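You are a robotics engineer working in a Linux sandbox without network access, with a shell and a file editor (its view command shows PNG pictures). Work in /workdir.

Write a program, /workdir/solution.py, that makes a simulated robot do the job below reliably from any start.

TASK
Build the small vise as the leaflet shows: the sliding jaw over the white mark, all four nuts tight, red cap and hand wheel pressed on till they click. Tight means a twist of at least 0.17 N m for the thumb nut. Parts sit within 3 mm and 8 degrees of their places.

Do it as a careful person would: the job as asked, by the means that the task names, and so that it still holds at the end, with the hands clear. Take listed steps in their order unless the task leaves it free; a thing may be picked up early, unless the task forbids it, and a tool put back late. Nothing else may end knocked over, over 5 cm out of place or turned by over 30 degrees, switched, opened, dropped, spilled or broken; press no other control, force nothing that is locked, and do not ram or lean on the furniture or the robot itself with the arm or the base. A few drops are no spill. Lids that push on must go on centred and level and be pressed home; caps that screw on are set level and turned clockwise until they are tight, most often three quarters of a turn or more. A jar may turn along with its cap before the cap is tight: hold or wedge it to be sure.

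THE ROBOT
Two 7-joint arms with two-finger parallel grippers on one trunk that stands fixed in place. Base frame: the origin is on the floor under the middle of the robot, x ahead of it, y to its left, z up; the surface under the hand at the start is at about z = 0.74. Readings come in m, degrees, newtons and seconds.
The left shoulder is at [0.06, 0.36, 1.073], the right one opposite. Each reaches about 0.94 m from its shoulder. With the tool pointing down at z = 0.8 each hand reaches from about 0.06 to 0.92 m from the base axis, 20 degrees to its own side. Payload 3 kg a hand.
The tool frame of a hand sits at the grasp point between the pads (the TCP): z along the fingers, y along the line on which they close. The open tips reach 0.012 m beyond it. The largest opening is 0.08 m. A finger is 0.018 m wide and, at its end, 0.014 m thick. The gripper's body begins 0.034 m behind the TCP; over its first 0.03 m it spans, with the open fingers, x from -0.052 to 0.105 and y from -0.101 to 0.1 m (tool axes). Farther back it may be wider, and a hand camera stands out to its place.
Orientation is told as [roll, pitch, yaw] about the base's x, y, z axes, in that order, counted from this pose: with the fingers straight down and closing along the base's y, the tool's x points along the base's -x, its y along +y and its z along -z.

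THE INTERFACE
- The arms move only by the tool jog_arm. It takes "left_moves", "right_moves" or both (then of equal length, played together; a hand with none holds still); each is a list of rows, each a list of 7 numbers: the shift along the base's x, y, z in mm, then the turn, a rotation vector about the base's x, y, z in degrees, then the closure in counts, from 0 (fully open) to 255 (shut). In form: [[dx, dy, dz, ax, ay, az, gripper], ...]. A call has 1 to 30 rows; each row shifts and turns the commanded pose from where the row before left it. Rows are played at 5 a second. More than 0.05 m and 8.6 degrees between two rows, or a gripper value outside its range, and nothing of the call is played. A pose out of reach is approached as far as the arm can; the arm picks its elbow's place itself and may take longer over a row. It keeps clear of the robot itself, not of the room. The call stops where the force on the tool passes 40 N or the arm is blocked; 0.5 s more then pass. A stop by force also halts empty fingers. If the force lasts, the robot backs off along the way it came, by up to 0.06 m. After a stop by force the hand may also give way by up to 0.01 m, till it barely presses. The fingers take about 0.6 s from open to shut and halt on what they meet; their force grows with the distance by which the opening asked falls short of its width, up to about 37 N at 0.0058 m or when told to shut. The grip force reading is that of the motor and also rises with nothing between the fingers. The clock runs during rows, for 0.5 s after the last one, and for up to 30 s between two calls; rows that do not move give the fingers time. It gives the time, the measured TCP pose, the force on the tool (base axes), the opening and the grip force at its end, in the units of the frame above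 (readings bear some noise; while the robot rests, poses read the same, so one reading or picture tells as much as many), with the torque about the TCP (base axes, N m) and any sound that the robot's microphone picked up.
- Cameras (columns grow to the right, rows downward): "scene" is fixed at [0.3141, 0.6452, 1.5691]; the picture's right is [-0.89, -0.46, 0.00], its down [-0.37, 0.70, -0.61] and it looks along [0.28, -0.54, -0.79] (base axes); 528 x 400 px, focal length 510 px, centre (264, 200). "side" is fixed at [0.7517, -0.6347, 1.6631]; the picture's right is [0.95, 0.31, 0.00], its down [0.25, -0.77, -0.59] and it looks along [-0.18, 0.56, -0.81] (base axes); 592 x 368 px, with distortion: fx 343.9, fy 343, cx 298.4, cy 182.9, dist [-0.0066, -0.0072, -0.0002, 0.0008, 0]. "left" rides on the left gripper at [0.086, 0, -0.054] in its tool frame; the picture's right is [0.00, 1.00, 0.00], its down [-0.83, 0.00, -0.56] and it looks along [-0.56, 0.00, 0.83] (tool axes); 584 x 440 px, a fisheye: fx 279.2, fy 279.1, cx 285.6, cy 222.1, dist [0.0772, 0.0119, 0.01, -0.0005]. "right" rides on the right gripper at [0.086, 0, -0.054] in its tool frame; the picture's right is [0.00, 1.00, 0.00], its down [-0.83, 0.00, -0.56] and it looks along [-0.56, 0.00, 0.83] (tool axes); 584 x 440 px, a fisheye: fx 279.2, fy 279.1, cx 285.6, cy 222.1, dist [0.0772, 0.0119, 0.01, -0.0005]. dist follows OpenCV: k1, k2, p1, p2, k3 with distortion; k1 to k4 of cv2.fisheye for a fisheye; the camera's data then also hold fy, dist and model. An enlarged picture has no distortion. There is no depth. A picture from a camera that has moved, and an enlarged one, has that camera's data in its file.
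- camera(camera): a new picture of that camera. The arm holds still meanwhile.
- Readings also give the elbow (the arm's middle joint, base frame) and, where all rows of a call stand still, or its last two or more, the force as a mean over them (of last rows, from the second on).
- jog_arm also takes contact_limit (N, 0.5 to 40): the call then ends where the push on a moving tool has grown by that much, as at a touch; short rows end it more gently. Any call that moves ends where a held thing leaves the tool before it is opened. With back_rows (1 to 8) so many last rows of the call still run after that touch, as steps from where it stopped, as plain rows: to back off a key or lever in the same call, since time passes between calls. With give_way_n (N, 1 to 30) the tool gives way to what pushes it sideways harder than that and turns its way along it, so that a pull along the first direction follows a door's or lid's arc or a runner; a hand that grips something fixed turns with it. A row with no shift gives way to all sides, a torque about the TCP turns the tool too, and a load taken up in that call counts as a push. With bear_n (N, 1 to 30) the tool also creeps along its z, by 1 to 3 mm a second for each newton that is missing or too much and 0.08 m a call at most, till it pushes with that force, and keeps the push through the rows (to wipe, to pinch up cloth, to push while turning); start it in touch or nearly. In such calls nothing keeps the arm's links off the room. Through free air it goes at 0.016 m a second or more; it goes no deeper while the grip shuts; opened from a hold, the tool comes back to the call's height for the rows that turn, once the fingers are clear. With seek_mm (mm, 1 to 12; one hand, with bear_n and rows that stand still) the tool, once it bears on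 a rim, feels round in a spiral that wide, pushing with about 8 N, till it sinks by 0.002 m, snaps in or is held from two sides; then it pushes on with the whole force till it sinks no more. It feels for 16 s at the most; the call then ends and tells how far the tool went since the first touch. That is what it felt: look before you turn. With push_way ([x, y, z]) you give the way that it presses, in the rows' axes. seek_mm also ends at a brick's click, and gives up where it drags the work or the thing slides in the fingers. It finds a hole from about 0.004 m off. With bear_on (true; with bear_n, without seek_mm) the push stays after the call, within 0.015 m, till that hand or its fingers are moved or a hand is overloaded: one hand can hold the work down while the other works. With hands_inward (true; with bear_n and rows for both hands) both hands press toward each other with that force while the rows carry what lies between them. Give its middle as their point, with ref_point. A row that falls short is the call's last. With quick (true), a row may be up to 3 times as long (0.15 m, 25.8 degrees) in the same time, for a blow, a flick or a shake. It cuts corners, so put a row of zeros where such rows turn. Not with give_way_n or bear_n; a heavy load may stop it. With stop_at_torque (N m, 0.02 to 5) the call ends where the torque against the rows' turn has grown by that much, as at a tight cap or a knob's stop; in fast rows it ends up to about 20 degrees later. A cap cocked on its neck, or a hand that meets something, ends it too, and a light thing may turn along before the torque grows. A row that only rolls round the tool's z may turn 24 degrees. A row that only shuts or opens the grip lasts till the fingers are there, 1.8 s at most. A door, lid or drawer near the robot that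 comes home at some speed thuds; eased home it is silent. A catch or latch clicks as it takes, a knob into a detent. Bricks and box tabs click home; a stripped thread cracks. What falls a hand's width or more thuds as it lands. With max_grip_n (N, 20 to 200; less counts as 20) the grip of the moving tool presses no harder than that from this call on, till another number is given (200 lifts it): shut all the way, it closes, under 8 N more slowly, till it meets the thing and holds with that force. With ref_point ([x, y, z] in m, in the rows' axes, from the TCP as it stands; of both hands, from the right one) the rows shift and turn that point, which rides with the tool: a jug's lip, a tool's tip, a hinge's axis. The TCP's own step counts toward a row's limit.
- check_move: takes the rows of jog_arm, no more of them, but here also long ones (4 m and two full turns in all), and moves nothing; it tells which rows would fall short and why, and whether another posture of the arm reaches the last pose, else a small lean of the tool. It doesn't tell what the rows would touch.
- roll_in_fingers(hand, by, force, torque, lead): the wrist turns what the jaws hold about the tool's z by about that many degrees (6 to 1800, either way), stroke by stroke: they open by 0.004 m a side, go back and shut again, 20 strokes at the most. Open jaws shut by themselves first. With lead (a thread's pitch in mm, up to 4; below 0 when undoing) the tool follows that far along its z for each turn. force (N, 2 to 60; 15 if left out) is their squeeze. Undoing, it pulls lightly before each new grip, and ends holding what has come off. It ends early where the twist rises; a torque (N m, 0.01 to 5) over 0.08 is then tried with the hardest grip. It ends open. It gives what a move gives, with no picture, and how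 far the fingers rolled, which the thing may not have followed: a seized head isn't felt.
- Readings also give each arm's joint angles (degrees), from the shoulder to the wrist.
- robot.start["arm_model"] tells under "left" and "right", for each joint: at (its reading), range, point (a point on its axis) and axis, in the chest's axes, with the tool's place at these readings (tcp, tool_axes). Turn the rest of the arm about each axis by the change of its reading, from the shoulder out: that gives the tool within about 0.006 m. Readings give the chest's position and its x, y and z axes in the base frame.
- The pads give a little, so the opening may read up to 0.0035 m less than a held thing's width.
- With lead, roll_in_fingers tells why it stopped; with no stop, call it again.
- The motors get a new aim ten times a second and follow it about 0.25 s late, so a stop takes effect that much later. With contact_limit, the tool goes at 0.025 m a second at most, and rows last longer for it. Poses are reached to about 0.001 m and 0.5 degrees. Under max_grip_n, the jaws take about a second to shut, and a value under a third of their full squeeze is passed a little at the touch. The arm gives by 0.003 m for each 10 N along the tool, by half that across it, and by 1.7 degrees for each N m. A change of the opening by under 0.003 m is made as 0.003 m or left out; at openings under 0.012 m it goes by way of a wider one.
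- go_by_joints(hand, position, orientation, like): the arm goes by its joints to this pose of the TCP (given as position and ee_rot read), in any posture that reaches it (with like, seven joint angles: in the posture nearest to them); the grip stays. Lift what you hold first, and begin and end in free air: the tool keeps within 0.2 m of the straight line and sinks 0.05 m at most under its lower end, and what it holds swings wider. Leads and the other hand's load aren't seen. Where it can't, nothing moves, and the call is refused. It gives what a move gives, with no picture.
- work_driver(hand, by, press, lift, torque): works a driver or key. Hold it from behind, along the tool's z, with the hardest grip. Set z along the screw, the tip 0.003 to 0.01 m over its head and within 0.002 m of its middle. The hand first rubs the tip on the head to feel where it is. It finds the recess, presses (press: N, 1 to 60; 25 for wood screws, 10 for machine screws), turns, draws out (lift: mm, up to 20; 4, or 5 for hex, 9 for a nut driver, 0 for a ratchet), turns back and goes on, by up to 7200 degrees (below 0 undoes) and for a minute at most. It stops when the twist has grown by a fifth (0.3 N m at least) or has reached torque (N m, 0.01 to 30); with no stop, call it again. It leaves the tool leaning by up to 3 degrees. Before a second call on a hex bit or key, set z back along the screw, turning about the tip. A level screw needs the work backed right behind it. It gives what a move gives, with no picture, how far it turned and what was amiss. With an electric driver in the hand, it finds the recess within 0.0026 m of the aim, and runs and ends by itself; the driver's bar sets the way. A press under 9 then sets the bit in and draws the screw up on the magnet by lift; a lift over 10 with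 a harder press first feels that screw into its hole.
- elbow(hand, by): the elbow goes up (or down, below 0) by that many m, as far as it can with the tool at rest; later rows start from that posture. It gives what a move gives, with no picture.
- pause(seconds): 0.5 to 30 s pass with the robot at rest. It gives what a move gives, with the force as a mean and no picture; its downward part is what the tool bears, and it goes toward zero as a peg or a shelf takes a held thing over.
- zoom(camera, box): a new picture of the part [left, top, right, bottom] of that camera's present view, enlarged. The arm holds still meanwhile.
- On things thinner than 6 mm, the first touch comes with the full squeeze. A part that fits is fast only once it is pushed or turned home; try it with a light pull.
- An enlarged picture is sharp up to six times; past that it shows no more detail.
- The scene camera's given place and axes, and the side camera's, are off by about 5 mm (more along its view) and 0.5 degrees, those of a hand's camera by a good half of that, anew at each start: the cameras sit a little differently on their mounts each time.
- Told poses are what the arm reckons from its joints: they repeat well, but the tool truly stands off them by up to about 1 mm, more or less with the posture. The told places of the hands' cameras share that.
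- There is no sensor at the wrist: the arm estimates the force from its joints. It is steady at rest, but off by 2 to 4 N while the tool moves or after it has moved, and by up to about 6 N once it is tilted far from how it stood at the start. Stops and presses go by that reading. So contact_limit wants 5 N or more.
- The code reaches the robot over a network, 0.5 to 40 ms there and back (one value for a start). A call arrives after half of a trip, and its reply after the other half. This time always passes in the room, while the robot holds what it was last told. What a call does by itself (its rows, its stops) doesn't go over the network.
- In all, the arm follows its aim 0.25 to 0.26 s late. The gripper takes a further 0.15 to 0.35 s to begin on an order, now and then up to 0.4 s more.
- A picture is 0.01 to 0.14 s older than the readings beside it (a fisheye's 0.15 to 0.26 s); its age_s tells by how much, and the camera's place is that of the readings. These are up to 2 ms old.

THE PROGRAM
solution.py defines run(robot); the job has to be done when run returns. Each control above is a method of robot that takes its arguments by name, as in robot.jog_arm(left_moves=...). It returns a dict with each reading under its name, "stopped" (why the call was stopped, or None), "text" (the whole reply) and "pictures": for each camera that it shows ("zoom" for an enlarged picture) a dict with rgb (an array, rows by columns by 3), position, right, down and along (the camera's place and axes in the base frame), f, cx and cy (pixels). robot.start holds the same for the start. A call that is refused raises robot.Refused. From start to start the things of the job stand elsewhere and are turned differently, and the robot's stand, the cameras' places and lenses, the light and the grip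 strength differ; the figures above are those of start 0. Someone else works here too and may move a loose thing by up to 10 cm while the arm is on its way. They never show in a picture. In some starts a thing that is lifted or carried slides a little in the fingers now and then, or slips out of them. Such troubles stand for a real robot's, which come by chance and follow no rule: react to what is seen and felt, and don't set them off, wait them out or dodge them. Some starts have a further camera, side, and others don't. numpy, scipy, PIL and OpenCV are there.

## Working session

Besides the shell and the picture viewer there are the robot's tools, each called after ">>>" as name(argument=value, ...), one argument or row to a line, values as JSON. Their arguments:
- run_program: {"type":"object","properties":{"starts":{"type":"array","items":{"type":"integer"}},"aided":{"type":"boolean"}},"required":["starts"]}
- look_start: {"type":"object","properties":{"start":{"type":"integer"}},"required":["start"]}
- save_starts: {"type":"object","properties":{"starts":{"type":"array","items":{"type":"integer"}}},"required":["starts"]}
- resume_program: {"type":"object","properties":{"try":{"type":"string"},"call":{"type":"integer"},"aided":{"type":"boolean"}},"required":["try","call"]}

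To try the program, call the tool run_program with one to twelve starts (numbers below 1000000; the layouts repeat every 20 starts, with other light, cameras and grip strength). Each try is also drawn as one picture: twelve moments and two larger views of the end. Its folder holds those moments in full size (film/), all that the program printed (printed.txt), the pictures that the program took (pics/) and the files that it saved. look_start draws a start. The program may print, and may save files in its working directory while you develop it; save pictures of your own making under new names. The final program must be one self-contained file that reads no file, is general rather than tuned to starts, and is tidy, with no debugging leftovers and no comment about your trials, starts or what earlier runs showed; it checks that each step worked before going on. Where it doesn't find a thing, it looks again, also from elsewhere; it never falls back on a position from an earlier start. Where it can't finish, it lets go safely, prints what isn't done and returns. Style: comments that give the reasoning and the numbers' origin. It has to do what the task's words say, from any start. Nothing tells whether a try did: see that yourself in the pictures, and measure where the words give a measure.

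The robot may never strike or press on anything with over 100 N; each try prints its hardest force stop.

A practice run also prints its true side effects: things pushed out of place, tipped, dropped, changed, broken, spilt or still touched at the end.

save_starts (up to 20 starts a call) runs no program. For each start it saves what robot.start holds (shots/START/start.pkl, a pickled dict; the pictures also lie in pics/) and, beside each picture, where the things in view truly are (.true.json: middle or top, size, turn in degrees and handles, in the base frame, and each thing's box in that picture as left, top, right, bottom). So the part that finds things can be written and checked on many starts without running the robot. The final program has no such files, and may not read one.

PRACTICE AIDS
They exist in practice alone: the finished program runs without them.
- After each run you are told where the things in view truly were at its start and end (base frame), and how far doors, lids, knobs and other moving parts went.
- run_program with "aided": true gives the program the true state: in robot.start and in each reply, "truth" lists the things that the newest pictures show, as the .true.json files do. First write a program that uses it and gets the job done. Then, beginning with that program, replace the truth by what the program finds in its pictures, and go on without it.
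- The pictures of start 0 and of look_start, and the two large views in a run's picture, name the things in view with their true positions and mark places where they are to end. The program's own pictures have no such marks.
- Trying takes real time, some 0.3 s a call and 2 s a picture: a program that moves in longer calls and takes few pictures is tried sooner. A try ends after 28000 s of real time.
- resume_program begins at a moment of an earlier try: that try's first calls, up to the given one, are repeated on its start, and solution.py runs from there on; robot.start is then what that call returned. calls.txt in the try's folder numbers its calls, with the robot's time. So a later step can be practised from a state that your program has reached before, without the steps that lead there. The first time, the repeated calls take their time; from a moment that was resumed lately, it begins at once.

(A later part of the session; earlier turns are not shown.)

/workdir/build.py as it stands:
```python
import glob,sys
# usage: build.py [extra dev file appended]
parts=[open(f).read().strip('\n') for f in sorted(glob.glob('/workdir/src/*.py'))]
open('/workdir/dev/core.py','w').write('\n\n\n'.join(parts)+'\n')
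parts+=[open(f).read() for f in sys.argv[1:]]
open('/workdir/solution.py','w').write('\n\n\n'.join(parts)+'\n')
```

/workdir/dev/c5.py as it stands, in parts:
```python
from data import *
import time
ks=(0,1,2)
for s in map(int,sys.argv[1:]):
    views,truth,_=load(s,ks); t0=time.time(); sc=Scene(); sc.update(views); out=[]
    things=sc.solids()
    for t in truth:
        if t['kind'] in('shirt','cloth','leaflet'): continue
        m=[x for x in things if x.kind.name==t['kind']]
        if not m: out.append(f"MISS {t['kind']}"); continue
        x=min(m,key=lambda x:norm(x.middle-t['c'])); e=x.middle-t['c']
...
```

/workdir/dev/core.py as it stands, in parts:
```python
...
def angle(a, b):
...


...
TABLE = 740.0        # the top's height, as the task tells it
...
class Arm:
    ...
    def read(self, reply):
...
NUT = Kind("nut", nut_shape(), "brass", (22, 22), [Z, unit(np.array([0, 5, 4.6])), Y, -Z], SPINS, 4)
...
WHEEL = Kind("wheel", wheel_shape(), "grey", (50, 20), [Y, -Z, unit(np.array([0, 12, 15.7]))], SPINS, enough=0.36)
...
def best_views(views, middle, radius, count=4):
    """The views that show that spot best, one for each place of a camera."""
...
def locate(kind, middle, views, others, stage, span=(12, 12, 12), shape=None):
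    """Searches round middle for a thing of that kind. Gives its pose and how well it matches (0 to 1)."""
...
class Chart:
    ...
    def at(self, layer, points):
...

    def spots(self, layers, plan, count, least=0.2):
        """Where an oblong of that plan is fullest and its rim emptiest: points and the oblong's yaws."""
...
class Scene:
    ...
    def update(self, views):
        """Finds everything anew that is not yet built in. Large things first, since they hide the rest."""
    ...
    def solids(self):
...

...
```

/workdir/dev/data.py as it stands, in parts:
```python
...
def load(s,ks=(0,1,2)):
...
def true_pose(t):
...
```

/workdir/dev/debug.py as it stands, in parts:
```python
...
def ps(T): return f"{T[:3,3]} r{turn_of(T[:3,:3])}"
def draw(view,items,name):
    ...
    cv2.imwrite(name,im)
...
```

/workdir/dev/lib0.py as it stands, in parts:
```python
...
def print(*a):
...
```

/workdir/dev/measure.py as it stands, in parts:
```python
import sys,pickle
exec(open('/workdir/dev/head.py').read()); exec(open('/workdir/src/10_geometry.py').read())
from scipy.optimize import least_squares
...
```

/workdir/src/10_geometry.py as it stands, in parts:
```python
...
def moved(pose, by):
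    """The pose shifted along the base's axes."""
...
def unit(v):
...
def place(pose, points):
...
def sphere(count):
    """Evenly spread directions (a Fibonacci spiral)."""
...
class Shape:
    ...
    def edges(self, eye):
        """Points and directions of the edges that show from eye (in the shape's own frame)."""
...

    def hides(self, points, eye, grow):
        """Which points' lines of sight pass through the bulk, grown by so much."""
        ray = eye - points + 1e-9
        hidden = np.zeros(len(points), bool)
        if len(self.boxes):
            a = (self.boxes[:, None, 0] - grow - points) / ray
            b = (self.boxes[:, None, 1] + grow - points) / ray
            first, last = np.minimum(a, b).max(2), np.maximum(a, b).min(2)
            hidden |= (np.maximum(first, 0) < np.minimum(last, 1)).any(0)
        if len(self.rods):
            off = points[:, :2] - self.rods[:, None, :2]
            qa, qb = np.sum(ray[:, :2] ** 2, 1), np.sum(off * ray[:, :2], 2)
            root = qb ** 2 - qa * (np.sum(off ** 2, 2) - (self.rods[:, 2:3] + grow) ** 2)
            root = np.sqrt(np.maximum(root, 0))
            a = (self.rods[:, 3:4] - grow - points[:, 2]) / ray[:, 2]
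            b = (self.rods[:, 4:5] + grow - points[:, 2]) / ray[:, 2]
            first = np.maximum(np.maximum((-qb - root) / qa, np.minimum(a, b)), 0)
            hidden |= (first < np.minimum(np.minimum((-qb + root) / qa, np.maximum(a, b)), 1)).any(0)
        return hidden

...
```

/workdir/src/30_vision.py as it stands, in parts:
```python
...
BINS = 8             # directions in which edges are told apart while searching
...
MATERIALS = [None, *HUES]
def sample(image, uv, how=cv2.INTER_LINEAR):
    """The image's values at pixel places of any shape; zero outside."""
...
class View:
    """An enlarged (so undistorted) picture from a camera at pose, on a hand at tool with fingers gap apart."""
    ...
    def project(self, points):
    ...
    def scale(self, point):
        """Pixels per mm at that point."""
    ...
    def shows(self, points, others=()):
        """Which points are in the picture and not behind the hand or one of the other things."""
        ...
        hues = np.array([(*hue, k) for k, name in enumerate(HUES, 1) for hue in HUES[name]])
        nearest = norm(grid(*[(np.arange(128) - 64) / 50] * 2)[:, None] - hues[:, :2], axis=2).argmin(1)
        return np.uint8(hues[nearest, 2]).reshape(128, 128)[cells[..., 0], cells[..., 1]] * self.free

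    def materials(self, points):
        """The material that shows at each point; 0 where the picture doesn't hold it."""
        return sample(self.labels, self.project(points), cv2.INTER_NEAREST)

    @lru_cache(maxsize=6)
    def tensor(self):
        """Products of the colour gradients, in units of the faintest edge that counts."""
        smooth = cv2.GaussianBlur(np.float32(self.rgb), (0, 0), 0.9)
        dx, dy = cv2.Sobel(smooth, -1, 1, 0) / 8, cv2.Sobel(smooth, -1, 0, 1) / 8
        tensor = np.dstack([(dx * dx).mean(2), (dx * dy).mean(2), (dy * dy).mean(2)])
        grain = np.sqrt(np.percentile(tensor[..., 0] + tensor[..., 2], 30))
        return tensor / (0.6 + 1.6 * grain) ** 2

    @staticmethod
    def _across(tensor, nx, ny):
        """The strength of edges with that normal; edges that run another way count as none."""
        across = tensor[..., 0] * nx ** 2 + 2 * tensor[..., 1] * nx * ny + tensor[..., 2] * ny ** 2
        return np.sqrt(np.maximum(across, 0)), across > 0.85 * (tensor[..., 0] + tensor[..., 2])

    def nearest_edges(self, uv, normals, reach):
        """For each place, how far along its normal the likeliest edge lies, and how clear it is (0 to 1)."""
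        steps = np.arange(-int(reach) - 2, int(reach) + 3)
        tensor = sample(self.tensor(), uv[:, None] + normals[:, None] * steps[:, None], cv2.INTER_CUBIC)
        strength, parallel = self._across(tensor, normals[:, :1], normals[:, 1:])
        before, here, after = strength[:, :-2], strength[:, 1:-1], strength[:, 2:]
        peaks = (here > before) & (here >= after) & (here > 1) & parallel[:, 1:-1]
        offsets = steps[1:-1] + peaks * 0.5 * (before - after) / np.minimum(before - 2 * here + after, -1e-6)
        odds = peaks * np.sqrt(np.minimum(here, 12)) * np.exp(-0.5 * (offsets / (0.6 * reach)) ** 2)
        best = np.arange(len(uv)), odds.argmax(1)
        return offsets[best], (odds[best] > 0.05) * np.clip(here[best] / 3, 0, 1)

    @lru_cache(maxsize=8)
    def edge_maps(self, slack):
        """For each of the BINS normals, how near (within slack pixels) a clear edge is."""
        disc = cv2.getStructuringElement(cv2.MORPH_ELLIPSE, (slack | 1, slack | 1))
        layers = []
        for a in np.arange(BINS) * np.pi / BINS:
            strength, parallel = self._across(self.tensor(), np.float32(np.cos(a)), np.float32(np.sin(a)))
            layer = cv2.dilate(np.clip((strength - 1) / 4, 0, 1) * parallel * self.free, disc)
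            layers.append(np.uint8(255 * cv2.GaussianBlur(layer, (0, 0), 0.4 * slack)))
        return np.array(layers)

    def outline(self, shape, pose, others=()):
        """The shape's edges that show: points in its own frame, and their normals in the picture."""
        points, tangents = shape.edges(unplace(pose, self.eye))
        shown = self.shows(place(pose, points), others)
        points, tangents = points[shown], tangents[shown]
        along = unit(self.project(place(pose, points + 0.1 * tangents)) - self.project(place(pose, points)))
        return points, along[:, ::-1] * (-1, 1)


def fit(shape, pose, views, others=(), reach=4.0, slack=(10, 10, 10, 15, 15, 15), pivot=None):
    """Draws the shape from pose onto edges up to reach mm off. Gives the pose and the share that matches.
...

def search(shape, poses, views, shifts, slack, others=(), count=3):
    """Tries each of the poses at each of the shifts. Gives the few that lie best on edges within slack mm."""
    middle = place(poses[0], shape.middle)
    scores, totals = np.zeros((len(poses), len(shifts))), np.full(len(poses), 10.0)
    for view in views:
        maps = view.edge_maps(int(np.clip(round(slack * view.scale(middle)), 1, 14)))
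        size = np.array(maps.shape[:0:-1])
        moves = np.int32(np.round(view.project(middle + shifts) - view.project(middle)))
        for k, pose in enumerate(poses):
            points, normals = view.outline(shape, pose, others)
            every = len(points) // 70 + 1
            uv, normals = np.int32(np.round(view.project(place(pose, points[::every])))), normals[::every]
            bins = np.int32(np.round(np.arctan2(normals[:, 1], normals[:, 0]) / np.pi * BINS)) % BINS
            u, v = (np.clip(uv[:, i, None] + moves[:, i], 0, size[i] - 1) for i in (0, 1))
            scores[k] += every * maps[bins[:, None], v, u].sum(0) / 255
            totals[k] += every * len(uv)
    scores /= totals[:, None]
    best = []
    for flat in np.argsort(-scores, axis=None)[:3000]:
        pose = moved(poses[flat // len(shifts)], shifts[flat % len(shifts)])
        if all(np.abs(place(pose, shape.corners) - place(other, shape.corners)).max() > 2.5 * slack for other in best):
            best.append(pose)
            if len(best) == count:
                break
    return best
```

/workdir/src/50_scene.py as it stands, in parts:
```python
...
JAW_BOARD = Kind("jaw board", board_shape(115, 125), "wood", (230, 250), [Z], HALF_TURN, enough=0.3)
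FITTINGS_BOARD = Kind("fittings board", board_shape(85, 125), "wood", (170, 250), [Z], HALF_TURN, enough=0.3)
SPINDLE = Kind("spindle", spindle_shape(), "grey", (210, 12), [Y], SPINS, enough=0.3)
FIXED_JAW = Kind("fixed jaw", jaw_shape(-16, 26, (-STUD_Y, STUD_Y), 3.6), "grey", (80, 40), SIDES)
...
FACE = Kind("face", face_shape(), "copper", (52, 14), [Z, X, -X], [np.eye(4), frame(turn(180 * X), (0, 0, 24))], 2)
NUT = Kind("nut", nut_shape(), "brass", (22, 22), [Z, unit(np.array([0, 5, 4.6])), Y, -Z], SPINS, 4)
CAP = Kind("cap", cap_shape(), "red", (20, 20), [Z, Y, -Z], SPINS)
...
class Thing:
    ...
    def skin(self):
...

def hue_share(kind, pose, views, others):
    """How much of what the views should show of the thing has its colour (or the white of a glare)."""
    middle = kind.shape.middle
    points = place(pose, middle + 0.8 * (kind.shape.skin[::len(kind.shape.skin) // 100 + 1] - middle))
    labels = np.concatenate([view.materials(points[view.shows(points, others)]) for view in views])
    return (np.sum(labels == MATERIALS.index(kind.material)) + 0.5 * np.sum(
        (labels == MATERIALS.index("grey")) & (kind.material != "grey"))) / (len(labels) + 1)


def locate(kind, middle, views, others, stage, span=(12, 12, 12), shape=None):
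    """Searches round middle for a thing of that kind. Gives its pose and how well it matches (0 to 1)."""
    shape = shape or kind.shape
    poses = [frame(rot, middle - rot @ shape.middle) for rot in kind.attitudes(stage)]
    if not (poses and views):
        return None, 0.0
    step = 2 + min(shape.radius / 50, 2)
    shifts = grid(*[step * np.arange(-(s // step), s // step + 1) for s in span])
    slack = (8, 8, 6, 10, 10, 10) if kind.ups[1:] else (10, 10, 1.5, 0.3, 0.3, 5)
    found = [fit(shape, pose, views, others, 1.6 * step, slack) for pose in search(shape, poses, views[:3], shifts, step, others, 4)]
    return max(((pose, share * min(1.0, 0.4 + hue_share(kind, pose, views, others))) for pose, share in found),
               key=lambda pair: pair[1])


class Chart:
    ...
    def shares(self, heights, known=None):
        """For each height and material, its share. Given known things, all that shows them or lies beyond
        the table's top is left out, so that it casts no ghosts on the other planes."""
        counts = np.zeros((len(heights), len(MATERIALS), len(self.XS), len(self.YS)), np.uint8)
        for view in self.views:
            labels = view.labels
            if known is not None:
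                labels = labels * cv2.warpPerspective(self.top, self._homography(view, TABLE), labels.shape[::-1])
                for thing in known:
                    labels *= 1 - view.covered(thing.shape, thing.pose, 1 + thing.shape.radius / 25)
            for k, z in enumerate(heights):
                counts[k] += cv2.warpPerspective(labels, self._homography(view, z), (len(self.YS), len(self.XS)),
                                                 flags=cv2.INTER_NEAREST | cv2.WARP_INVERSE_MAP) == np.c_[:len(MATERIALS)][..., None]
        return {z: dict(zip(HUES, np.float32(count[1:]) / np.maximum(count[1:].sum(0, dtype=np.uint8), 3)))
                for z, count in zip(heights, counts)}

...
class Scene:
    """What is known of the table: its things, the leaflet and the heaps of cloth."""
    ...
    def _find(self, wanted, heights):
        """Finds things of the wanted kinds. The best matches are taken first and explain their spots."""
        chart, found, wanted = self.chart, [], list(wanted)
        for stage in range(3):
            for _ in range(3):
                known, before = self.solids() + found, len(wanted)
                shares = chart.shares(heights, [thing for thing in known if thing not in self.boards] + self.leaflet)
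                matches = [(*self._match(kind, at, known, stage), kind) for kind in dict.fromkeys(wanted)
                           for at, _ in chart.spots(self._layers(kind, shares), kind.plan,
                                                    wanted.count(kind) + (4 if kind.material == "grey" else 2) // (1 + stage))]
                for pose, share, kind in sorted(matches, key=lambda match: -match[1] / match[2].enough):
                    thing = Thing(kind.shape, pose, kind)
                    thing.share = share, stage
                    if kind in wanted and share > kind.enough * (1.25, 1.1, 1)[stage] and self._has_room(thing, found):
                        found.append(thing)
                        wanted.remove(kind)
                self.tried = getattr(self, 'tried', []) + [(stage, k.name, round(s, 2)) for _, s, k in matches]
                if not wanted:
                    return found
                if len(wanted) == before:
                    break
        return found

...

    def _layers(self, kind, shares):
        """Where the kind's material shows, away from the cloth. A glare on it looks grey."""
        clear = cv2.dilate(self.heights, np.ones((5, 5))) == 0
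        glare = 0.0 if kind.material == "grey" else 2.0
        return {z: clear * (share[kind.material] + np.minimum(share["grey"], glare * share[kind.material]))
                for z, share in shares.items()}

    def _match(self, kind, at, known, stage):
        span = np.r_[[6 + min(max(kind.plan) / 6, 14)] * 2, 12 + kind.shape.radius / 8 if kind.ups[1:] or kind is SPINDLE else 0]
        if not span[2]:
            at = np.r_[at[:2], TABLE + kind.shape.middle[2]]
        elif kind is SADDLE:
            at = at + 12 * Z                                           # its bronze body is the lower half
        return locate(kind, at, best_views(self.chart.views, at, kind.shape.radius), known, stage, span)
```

```bash
cd /workdir && python - <<'EOF'
p='src/30_vision.py'; s=open(p).read()
old=s[s.index("    @lru_cache(maxsize=6)\n    def tensor"):s.index("    @staticmethod\n    def _across")]
new='''    def _gradients(self):
        """Products of the colour gradients."""
        smooth = cv2.GaussianBlur(np.float32(self.rgb), (0, 0), 0.9)
        dx, dy = cv2.Sobel(smooth, -1, 1, 0) / 8, cv2.Sobel(smooth, -1, 0, 1) / 8
        return np.dstack([cv2.transform(product, np.ones((1, 3)) / 3) for product in (dx * dx, dx * dy, dy * dy)])

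    @cached_property
    def faintest(self):
        """The faintest edge that stands out from the picture's grain."""
        return 0.6 + 1.6 * float(np.sqrt(np.percentile(self._gradients()[::3, ::3, ::2].sum(2), 30)))

    @cached_property
    def tensor(self):
        return self._gradients() / self.faintest ** 2

    def around(self, middle, radius):
        """The part of the view that holds that ball; small parts are quick to work on."""
        uv = self.project(middle + radius * sphere(20))
        size = np.array(self.rgb.shape[1::-1])
        low = np.int32(np.clip(uv.min(0) - 8, 0, size - 16))
        high = np.int32(np.clip(uv.max(0) + 8, low + 16, size))
        window = np.s_[low[1]:high[1], low[0]:high[0]]
        cx, cy = self.centre + 0.5 - low
        part = View({"rgb": self.rgb[window], "f": self.f, "cx": cx, "cy": cy}, self.pose, self.tool, self.gap, self.grey)
        part.faintest = self.faintest
        return part

'''
s=s.replace(old,new)
s=s.replace("sample(self.tensor(), uv","sample(self.tensor, uv")
old=s[s.index("    @lru_cache(maxsize=8)\n    def edge_maps"):s.index("    def outline(")]
new='''    def edge_maps(self, slack, margin):
        """For each of the BINS normals, how near (within slack pixels) a clear edge is."""
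        disc = cv2.getStructuringElement(cv2.MORPH_ELLIPSE, (slack | 1, slack | 1))
        layers = []
        for a in np.arange(BINS) * np.pi / BINS:
            strength, parallel = self._across(self.tensor, np.float32(np.cos(a)), np.float32(np.sin(a)))
            layer = cv2.dilate(np.clip((strength - 1) / 4, 0, 1) * parallel * self.free, disc)
            layers.append(np.pad(np.uint8(255 * cv2.GaussianBlur(layer, (0, 0), 0.4 * slack)), margin))
        return np.array(layers)

'''
s=s.replace(old,new)
old=s[s.index("def search("):]
new='''def search(shape, poses, views, shifts, slack, count=3):
    """Tries each of the poses at each of the shifts. Gives the few that lie best on edges within slack mm."""
    poses, middle = np.array(poses), place(poses[0], shape.middle)
    rots, ats = poses[:, :3, :3], poses[:, None, :3, 3]
    scores = np.zeros((len(poses), len(shifts)), np.int32)
    for view in views:
        moves = np.int32(np.round(view.project(middle + shifts) - view.project(middle))).clip(-300, 300)
        margin = 2 * np.abs(moves).max() + 1
        maps = view.edge_maps(int(np.clip(round(slack * view.scale(middle)), 1, 14)), margin)
        ways = np.int32(np.round(6 * unit((view.eye - middle) @ rots)))
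        points, tangents = np.array([shape.sketch(*way) for way in ways]).swapaxes(0, 1) @ rots.transpose(0, 2, 1)
        uv = view.project(points + ats)
        along = view.project(points + ats + 0.1 * tangents) - uv
        bins = np.int32(np.round(np.arctan2(along[..., 0], -along[..., 1]) / np.pi * BINS)) % BINS
        uv = np.int32(np.round(uv)).clip(-(margin // 2) - 1, np.array(view.rgb.shape[1::-1]) + margin // 2) + margin
        cells, steps = np.ravel_multi_index((bins, uv[..., 1], uv[..., 0]), maps.shape), moves @ (1, maps.shape[2])
        for score, row in zip(scores, cells):
            score += maps.take(row[:, None] + steps).sum(0, dtype=np.int32)
    best = []
    for k in np.argsort(-scores.max(1))[:200]:
        pose = moved(poses[k], shifts[scores[k].argmax()])
        if all(np.abs(place(pose, shape.corners) - place(other, shape.corners)).max() > 2.5 * slack for other in best):
            best.append(pose)
            if len(best) == count:
                break
    return best
'''
s=s.replace(old,new)
open(p,'w').write(s)

p='src/10_geometry.py'; s=open(p).read()
s=s.replace('''    def hides(self, points''','''    @lru_cache(maxsize=4000)
    def sketch(self, *way):
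        """Some 80 points of the edges that show from afar that way, with their directions."""
        points, tangents = self.edges(self.middle + 350 * unit(np.array(way, float)))
        picked = np.int32(np.linspace(0, len(points) - 1, 80))
        return np.float32([points[picked], tangents[picked]])

    def hides(self, points''')
open(p,'w').write(s)

p='src/50_scene.py'; s=open(p).read()
s=s.replace('''    step = 2 + min(shape.radius / 50, 2)
''','''    views = [view.around(middle, shape.radius + max(span) + 5) for view in views]
    step = 2 + min(shape.radius / 50, 2)
''').replace("search(shape, poses, views[:3], shifts, step, others, 4)","search(shape, poses, views[:3], shifts, step, 4)")
open(p,'w').write(s)
EOF
python build.py >/dev/null; cd dev; cat > c7.py <<'EOF'
from data import *
import cProfile,pstats
s=int(sys.argv[1]); views,truth,_=load(s); sc=Scene(); pr=cProfile.Profile(); pr.runcall(sc.update,views)
pstats.Stats(pr).sort_stats('cumtime').print_stats(16); print([t for t in sc.tried if t[1]==sys.argv[2]])
EOF
(timeout 300 python c7.py 6 spindle > /tmp/a.txt 2>&1 &); timeout 300 python c7.py 5 nut | cut -c1-600; sleep 5; cat /tmp/a.txt | cut -c1-600
```

```text
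         20659527 function calls (20659468 primitive calls) in 40.833 seconds

   Ordered by: cumulative time
   List reduced from 290 to 16 due to restriction <16>

   ncalls  tottime  percall  cumtime  percall filename:lineno(function)
        1    0.001    0.001   40.833   40.833 /workdir/dev/core.py:925(update)
        3    0.001    0.000   39.683   13.228 /workdir/dev/core.py:956(_find)
       79    0.011    0.000   33.811    0.428 /workdir/dev/core.py:992(_match)
       79    0.045    0.001   33.615    0.426 /workdir/dev/core.py:847(locate)
      304    0.230    0.001   15.025    0.049 /workdir/dev/core.py:518(fit)
    12384    0.313    0.000   14.581    0.001 /workdir/dev/core.py:531(matches)
       76    4.441    0.058   12.974    0.171 /workdir/dev/core.py:557(search)
     9952    0.164    0.000   10.673    0.001 /workdir/dev/core.py:509(outline)
    14040    0.425    0.000    6.577    0.000 /workdir/dev/core.py:430(shows)
    11967    0.956    0.000    4.838    0.000 /workdir/dev/core.py:136(edges)
   502017    4.835    0.000    4.835    0.000 {method 'reduce' of 'numpy.ufunc' objects}
       22    0.358    0.016    4.714    0.214 /workdir/dev/core.py:899(spots)
     1310    4.236    0.003    4.236    0.003 {filter2D}
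    71997    4.197    0.000    4.197    0.000 {method 'take' of 'numpy.ndarray' objects}
    31531    1.564    0.000    3.610    0.000 /workdir/dev/core.py:159(hides)


[(0, 'nut', 0.71), (0, 'nut', 0.71), (0, 'nut', 0.72), (0, 'nut', 0.26), (0, 'nut', 0.27), (0, 'nut', 0.26), (0, 'nut', np.float64(0.16)), (0, 'nut', 0.26), (0, 'nut', 0.26), (0, 'nut', np.float64(0.16)), (0, 'nut', 0.26), (0, 'nut', 0.26), (1, 'nut', np.float64(0.17)), (1, 'nut', 0.32), (2, 'nut', 0.0)]
```

```bash
cd /workdir/dev; cat /tmp/a.txt | tail -3| cut -c1-900; cat > c9.py <<'EOF'
from data import *
ims=[]
for s,kind in [(5,'nut'),(4,'nut')]:
    views,truth,_=load(s); sc=Scene(); sc.update(views)
    for t in truth:
        if t['kind']==kind and not any(norm(x.middle-t['c'])<5 for x in sc.loose):
            print(s,t['c'],t['tilt'],sc.chart.at(sc.heights,t['c'][None]),sc.chart.at(sc.chart.top,t['c'][None]))
            vs=best_views(views,t['c'],14,6)
            print([ (v.key,round(v.scale(t['c']),2)) for v in vs], locate(NUT,t['c'],vs[:4],sc.solids(),0)[1])
            row=[]
            for v in vs:
                c=v.around(t['c'],45); row.append(np.vstack([cv2.resize(c.rgb[...,::-1],(200,200)),cv2.resize(cv2.applyColorMap(c.labels*30,cv2.COLORMAP_JET),(200,200),interpolation=0)]))
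            ims.append(np.hstack(row+[0*row[0]]*(6-len(row))))
cv2.imwrite('/workdir/pics/m.png',np.vstack(ims))
EOF
python c9.py
```

```text
[(0, 'spindle', 0.36), (0, 'spindle', 0.28), (0, 'spindle', 0.2), (0, 'spindle', np.float64(0.11)), (0, 'spindle', np.float64(0.13)), (0, 'spindle', 0.36), (0, 'spindle', 0.28), (0, 'spindle', 0.2), (0, 'spindle', np.float64(0.1)), (0, 'spindle', np.float64(0.1)), (0, 'spindle', 0.36), (0, 'spindle', 0.28), (0, 'spindle', 0.2), (0, 'spindle', np.float64(0.1)), (0, 'spindle', np.float64(0.1)), (1, 'spindle', 0.36), (1, 'spindle', np.float64(0.24)), (1, 'spindle', 0.18)]
5 [ 293. -304.  747.] 180 [0.] [1.]
[(('right', 1), np.float64(1.77)), (('right', 0), np.float64(1.59))] 0.618096903486356
4 [ 335. -322.  752.] 90 [0.] [1.]
[(('right', 1), np.float64(1.67)), (('right', 0), np.float64(1.5))] 0.3729158389689882
```

View /workdir/pics/m.png

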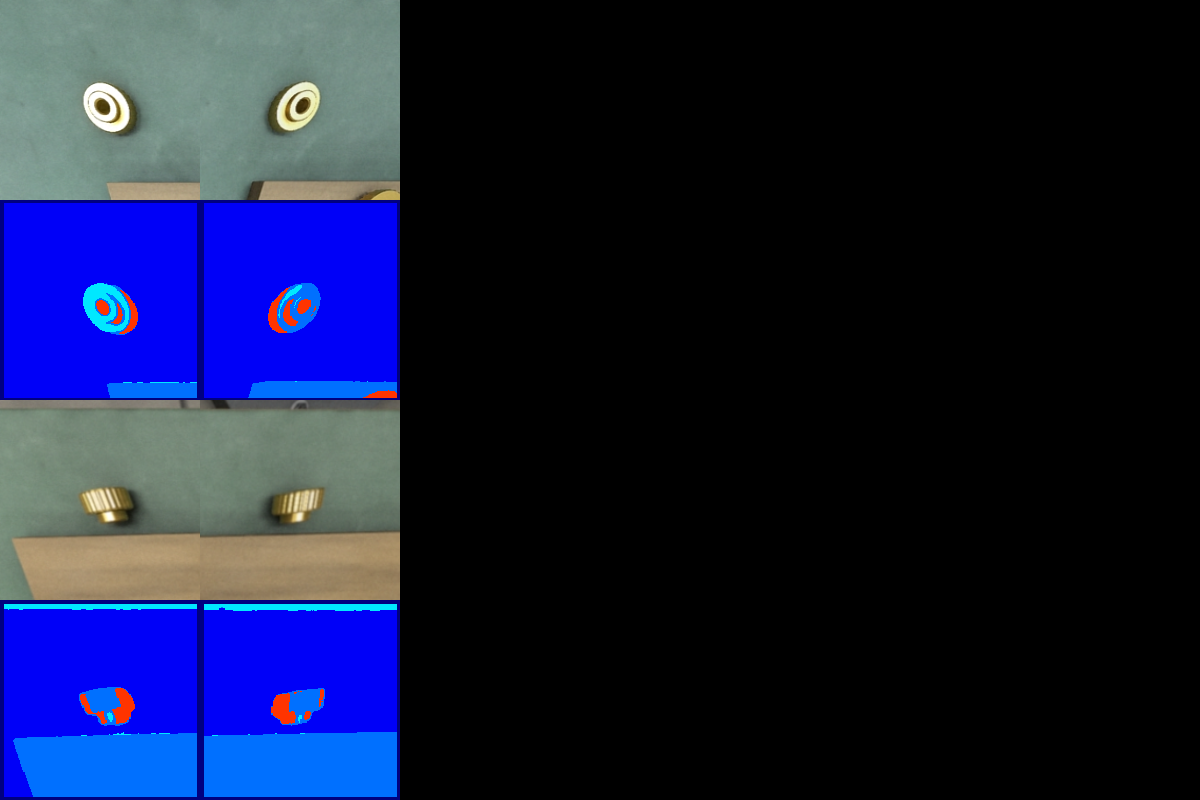

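```bash
cd /workdir && python - <<'EOF'
p='src/50_scene.py'; s=open(p).read()
old=s[s.index("def hue_share"):s.index("def locate")]
new='''def hue_share(kind, pose, views, others):
    """How much of what the views should show of the thing has its colour. Where metal glares or mirrors,
    it looks grey or like wood, so these count half."""
    middle = kind.shape.middle
    points = place(pose, middle + 0.8 * (kind.shape.skin[::len(kind.shape.skin) // 100 + 1] - middle))
    labels = np.concatenate([view.materials(points[view.shows(points, others)]) for view in views])
    worth = np.array([1.0 if name == kind.material else 0.5 * (name in ("grey", "wood")) for name in MATERIALS])
    return worth[labels].sum() / (len(labels) + 1)


'''
s=s.replace(old,new)
s=s.replace('''                for thing in known:
                    labels *= 1 - view.covered(thing.shape, thing.pose, 1 + thing.shape.radius / 25)
''','''                for thing in known:
                    covered = view.covered(thing.shape, thing.pose, 1 + thing.shape.radius / 25) > 0
                    if thing.kind in (JAW_BOARD, FITTINGS_BOARD):      # bare board is just more ground
                        labels[covered & (labels == MATERIALS.index("wood"))] = MATERIALS.index("table")
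                    else:
                        labels[covered] = 0
''')
s=s.replace("chart.shares(heights, [thing for thing in known if thing not in self.boards] + self.leaflet)","chart.shares(heights, known + self.leaflet)")
old=s[s.index("    def _layers"):s.index("    def _match")]
new='''    def _layers(self, kind, shares):
        """Where the kind's material shows, away from the cloth, with the glare and mirrored wood on it."""
        clear = cv2.dilate(self.heights, np.ones((5, 5))) == 0
        doubtful = [name for name in ("grey", "wood") if name != kind.material and kind.shape.radius < 60]
        return {z: clear * (share[kind.material] + sum(share[name] for name in doubtful) * np.minimum(
            0.8, 0.3 + 4 * share[kind.material])) for z, share in shares.items()}

'''
s=s.replace(old,new)
s=s.replace("SPINS, 4)","SPINS, 4, 0.38)")
s=s.replace("np.maximum(count[1:].sum(0, dtype=np.uint8), 3)","np.maximum(count[1:].sum(0, dtype=np.uint8), 2)")
open(p,'w').write(s)
EOF
python build.py >/dev/null; cd dev; cat > c9.py <<'EOF'
from data import *
ims=[]
for s in (6,5):
    views,truth,_=load(s)
    t=[t for t in truth if t['kind']=='spindle'][0]; P=true_pose(t)
    vs=best_views(views,t['c'],SPINDLE.shape.radius); print([v.key for v in vs])
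    vs=[v.around(t['c'],125) for v in vs]
    q,sh=fit(SPINDLE.shape,P,vs); print('fit',sh,ps(inv(P)@q))
    p2,sh=locate(SPINDLE,t['c'],vs,[],0,(20,20,25)); print('loc',sh,place(p2,SPINDLE.shape.middle)-t['c'],angle(p2[:3,2],P[:3,2]))
    row=[]
    for v in vs[:4]:
        draw(v,[(SPINDLE.shape,q,())],'/tmp/x.png'); im=cv2.imread('/tmp/x.png'); row.append(cv2.resize(im,(480,480)))
    ims.append(np.hstack(row))
cv2.imwrite('/workdir/pics/m.png',np.vstack(ims))
EOF
python c9.py
```

```text
[('left', 2), ('left', 1), ('right', 1), ('left', 0), ('right', 2)]
fit 0.38182381785926 [-0.46 -0.62 -0.24] r[ 0.95  0.5  -0.02]
loc 0.3755371893533364 [-0.74  0.11 -0.33] 0.2957299409799021
[('left', 2), ('left', 0), ('left', 1), ('left', 0), ('right', 1), ('left', 1)]
fit 0.36463178134645746 [ 1.33 -0.32  0.18] r[-1.05  0.38 -0.  ]
loc 0.38375636266926794 [ 0.34  0.02 -0.5 ] 0.8993098598836439
```

View /workdir/pics/m.png

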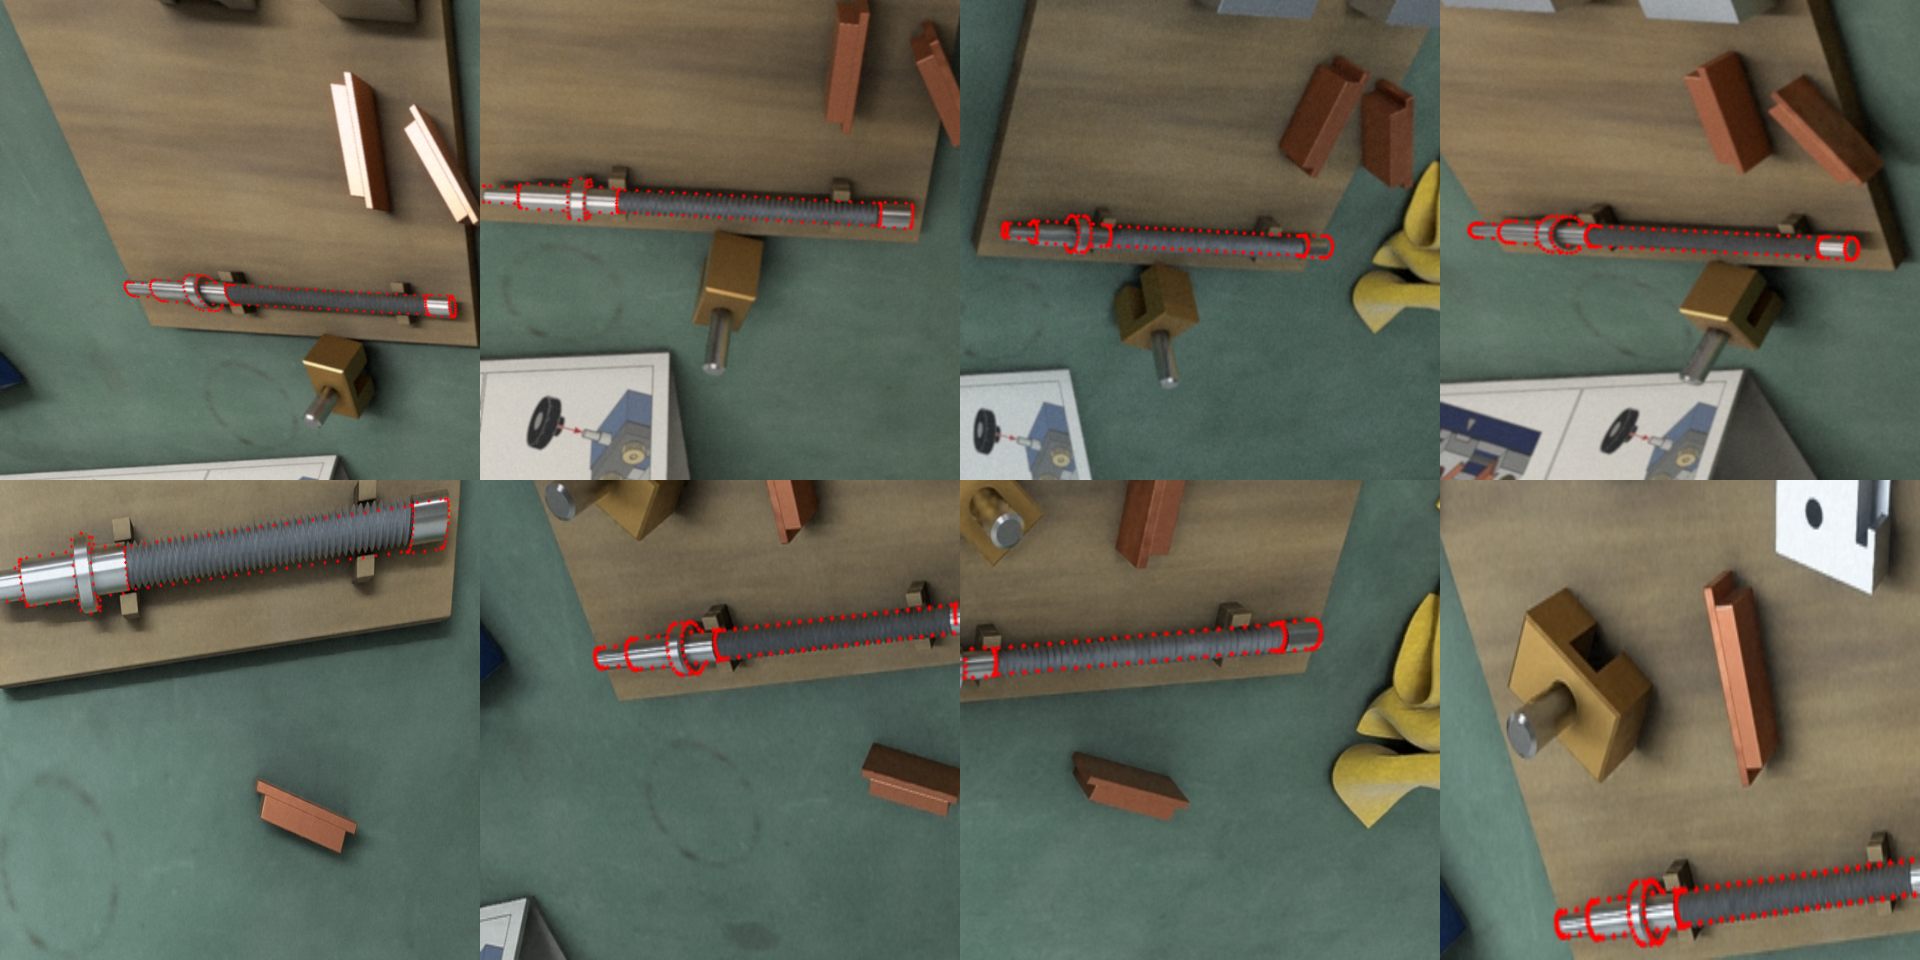

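```bash
cd /workdir && sed -i 's/\[Y\], SPINS, enough=0.3)/[Y], SPINS, enough=0.26)/' src/50_scene.py && python build.py >/dev/null; cd dev; export OMP_NUM_THREADS=1 OPENBLAS_NUM_THREADS=1; (timeout 560 python c5.py 0 1 2 3 4 5 6 7 8 9 > /tmp/a.txt 2>&1 &) ; timeout 560 python c5.py 10 11 12 13 14 15 16 17 18 19 > /tmp/b.txt 2>&1; cat /tmp/a.txt /tmp/b.txt
```

```text
0 17s 1 bed 0.70, spind 0.41, saddl 0.61, fixed 0.76, slidi 0.78, keep 0.83, face 0.71, face 0.72, nut 0.70, nut 0.53, nut 0.67, nut 0.72, cap 0.85, wheel 0.63, fitti 0.88, jaw b 0.67
1 16s 1 bed 0.76, spind 0.46, saddl 0.73, fixed 0.79, slidi 0.75, keep 0.83, face 0.69, face 0.69, nut 0.74, nut 0.69, nut 0.63, nut 0.59, cap 0.83, wheel 0.62, BAD jaw b 0.61 [-15.4   -0.38   0.  ] 0, fitti 0.83
2 19s 1 bed 0.69, spind 0.44, saddl 0.69, fixed 0.80, slidi 0.74, keep 0.75, face 0.68, face 0.74, nut 0.59/1, nut 0.67, nut 0.70, nut 0.70, cap 0.68, wheel 0.58, jaw b 0.69, fitti 0.88
3 16s 1 bed 0.80, spind 0.42, saddl 0.71, fixed 0.82, slidi 0.79, keep 0.83, face 0.70, face 0.76, nut 0.66, nut 0.68, nut 0.71, nut 0.73, cap 0.83, wheel 0.63, fitti 0.86, jaw b 0.65
4 17s 1 bed 0.69, spind 0.38, saddl 0.62, fixed 0.69, slidi 0.77, keep 0.79, face 0.68, face 0.67, nut 0.54, nut 0.47/1, nut 0.57, nut 0.71, cap 0.81, wheel 0.57, jaw b 0.78, fitti 0.85
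5 32s 1 bed 0.75, spind 0.33/1, saddl 0.71, fixed 0.80, slidi 0.74, keep 0.82, face 0.69, face 0.76, nut 0.71, nut 0.74, nut 0.71, nut 0.72, cap 0.76, wheel 0.61, jaw b 0.74, fitti 0.95
6 28s 1 bed 0.68, spind 0.36, saddl 0.65/1, fixed 0.72, slidi 0.73, keep 0.72/1, face 0.69, face 0.58, nut 0.63, nut 0.62/1, nut 0.71, nut 0.72, cap 0.79, MISS wheel, fitti 0.87, jaw b 0.72
7 21s 1 bed 0.74, spind 0.42, saddl 0.62, fixed 0.82, slidi 0.73, keep 0.83, face 0.67, face 0.61, nut 0.71, nut 0.77, nut 0.75, nut 0.59, cap 0.86, MISS wheel, jaw b 0.71, fitti 0.86
10 18s 1 bed 0.73, spind 0.41, saddl 0.71, fixed 0.80, slidi 0.72, keep 0.76, face 0.75, face 0.67, nut 0.68, nut 0.71, nut 0.68, nut 0.65, cap 0.87, MISS wheel, jaw b 0.86, fitti 0.90
11 14s 1 bed 0.78, spind 0.40, saddl 0.66, fixed 0.75, slidi 0.75, keep 0.77, face 0.69, face 0.67, nut 0.72, nut 0.72, nut 0.74, nut 0.69, cap 0.86, wheel 0.61, fitti 0.93, jaw b 0.79
12 16s 1 bed 0.68, spind 0.38, saddl 0.63, fixed 0.70, slidi 0.70, keep 0.82, face 0.69, face 0.69, nut 0.66, nut 0.68, nut 0.54, nut 0.70, cap 0.79, wheel 0.57, fitti 0.90, jaw b 0.78
13 16s 1 bed 0.66, spind 0.34, saddl 0.63, fixed 0.64, slidi 0.74, keep 0.76, face 0.69, face 0.63, nut 0.67, nut 0.60, nut 0.67, nut 0.65, cap 0.81, wheel 0.53, fitti 0.75, jaw b 0.77
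14 16s 1 bed 0.70, spind 0.43, saddl 0.69, fixed 0.88, slidi 0.80, keep 0.82, face 0.73, face 0.77, nut 0.69, nut 0.73, nut 0.69, nut 0.68, cap 0.85, wheel 0.60, fitti 0.90, jaw b 0.65
15 16s 1 bed 0.70, spind 0.44, saddl 0.69, fixed 0.81, slidi 0.77, keep 0.79, face 0.67, face 0.67, nut 0.72, nut 0.63, nut 0.73, nut 0.54, cap 0.87, wheel 0.61, jaw b 0.78, fitti 0.82
16 19s 1 bed 0.72, spind 0.43, saddl 0.66, fixed 0.80, slidi 0.72, keep 0.83, face 0.69, face 0.68, nut 0.54, nut 0.67, nut 0.70, BAD nut 0.67 [-103.63  127.79   13.28] 88, cap 0.80, wheel 0.57, jaw b 0.70, fitti 0.88
17 18s 1 bed 0.74, spind 0.38, saddl 0.76, fixed 0.76, slidi 0.80, keep 0.77, face 0.70, face 0.71, nut 0.58, nut 0.64, nut 0.66, nut 0.74, cap 0.67, wheel 0.62, jaw b 0.73, fitti 0.87
18 18s 1 bed 0.68, spind 0.40, saddl 0.71, fixed 0.72, slidi 0.69, keep 0.82, face 0.76, face 0.65, nut 0.54, nut 0.74, nut 0.70, nut 0.70, cap 0.55, wheel 0.57, jaw b 0.72, fitti 0.82
19 18s 1 bed 0.72, spind 0.33, saddl 0.75, fixed 0.79, slidi 0.83, keep 0.78, face 0.74, face 0.68, nut 0.74, nut 0.65, nut 0.71, nut 0.76, cap 0.87, wheel 0.59, jaw b 0.74, fitti 0.83
```

```bash
cd /workdir/dev; tail -n +9 /tmp/a.txt; cat > c9.py <<'EOF'
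from data import *
ims=[]
for s,kind in [(6,WHEEL),(7,WHEEL),(10,WHEEL),(16,NUT)]:
    views,truth,_=load(s); sc=Scene(); sc.update(views)
    for t in truth:
        if t['kind']==kind.name and not any(norm(x.middle-t['c'])<5 for x in sc.loose):
            print(s,t['c'],t['tilt'],sc.chart.at(sc.heights,t['c'][None]),sc.chart.at(sc.chart.top,t['c'][None]))
            vs=best_views(views,t['c'],14,6)
            print([ (v.key,round(v.scale(t['c']),2)) for v in vs], locate(kind,t['c'],vs[:4],sc.solids(),0)[1])
            L=sc._layers(kind,sc.chart.shares(TABLE+np.arange(8,50,11),sc.solids()+sc.leaflet))
            print([(a,) for a,_ in sc.chart.spots(L,kind.plan,6)], [x for x in sc.tried if x[1]==kind.name][:8])
            row=[]
            for v in vs[:4]:
                c=v.around(t['c'],55); row.append(np.vstack([cv2.resize(c.rgb[...,::-1],(150,150)),cv2.resize(cv2.applyColorMap(c.labels*30,cv2.COLORMAP_JET),(150,150),interpolation=0)]))
            row+=[0*row[0]]*(4-len(row))
            for l in list(L.values())[::2]: row.append(cv2.cvtColor(cv2.resize(np.uint8(255*l.clip(0,1)),(533,300)),cv2.COLOR_GRAY2BGR))
            ims.append(np.hstack(row))
cv2.imwrite('/workdir/pics/m.png',np.vstack(ims))
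EOF
python c9.py
```

```text
8 27s 1 bed 0.70, spind 0.42, saddl 0.71, fixed 0.84/1, slidi 0.77, keep 0.77, face 0.69, BAD face 0.62/1 [-0.29 -5.62  4.53] 1, nut 0.76, nut 0.80, nut 0.69, nut 0.66, cap 0.84, wheel 0.59/1, jaw b 0.79, fitti 0.84
6 [ 568. -472.  774.] 90 [0.] [1.]
[(('right', 2), np.float64(1.79)), (('right', 0), np.float64(1.86)), (('right', 1), np.float64(1.46))] 0.5088865741588318
[(array([850.,  98., 748.]),), (array([866.,  82., 748.]),), (array([830., 102., 759.]),), (array([ 570., -478.,  781.]),), (array([810., 118., 781.]),), (array([ 870., -318.,  759.]),)] [(0, 'wheel', 0.15), (0, 'wheel', 0.16), (0, 'wheel', 0.25), (0, 'wheel', 0.27), (0, 'wheel', 0.22), (0, 'wheel', 0.15), (0, 'wheel', 0.25), (0, 'wheel', 0.27)]
7 [ 660. -471.  774.] 90 [0.] [1.]
[(('right', 2), np.float64(1.52)), (('right', 0), np.float64(1.66)), (('right', 1), np.float64(1.29))] 0.5847019135606722
[(array([910.,   2., 748.]),), (array([878.,  14., 770.]),), (array([858.,  30., 781.]),), (array([906., -18., 748.]),), (array([898.,  22., 748.]),), (array([838.,  42., 781.]),)] [(0, 'wheel', 0.2), (0, 'wheel', 0.22), (0, 'wheel', 0.18), (0, 'wheel', 0.16), (0, 'wheel', 0.16), (0, 'wheel', 0.2), (0, 'wheel', 0.22), (0, 'wheel', 0.22)]
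10 [ 568. -321.  774.] 90 [0.] [1.]
[(('right', 2), np.float64(2.42)), (('right', 1), np.float64(1.47)), (('right', 0), np.float64(1.35)), (('left', 1), np.float64(1.48))] 0.5434690094193572
[(array([834., -78., 748.]),), (array([802., -90., 770.]),), (array([782., -94., 759.]),), (array([814., -70., 748.]),), (array([838., -58., 748.]),), (array([ 566., -322.,  781.]),)] [(0, 'wheel', 0.21), (0, 'wheel', 0.4), (0, 'wheel', 0.13), (0, 'wheel', 0.16), (0, 'wheel', 0.14), (0, 'wheel', 0.13), (0, 'wheel', 0.14), (0, 'wheel', 0.14)]
16 [ 774. -477.  752.] 90 [0.] [1.]
[(('right', 2), np.float64(1.5)), (('right', 0), np.float64(1.45)), (('left', 1), np.float64(1.12)), (('right', 1), np.float64(1.12))] 0.46261408099436946
[(array([ 774., -478.,  748.]),), (array([ 762., -470.,  770.]),), (array([ 786., -482.,  748.]),), (array([566., 374., 781.]),), (array([562., 394., 781.]),), (array([742., 326., 781.]),)] [(0, 'nut', 0.67), (0, 'nut', 0.7), (0, 'nut', 0.54), (0, 'nut', 0.36), (0, 'nut', 0.7), (0, 'nut', 0.36), (0, 'nut', 0.36), (0, 'nut', 0.36)]
```

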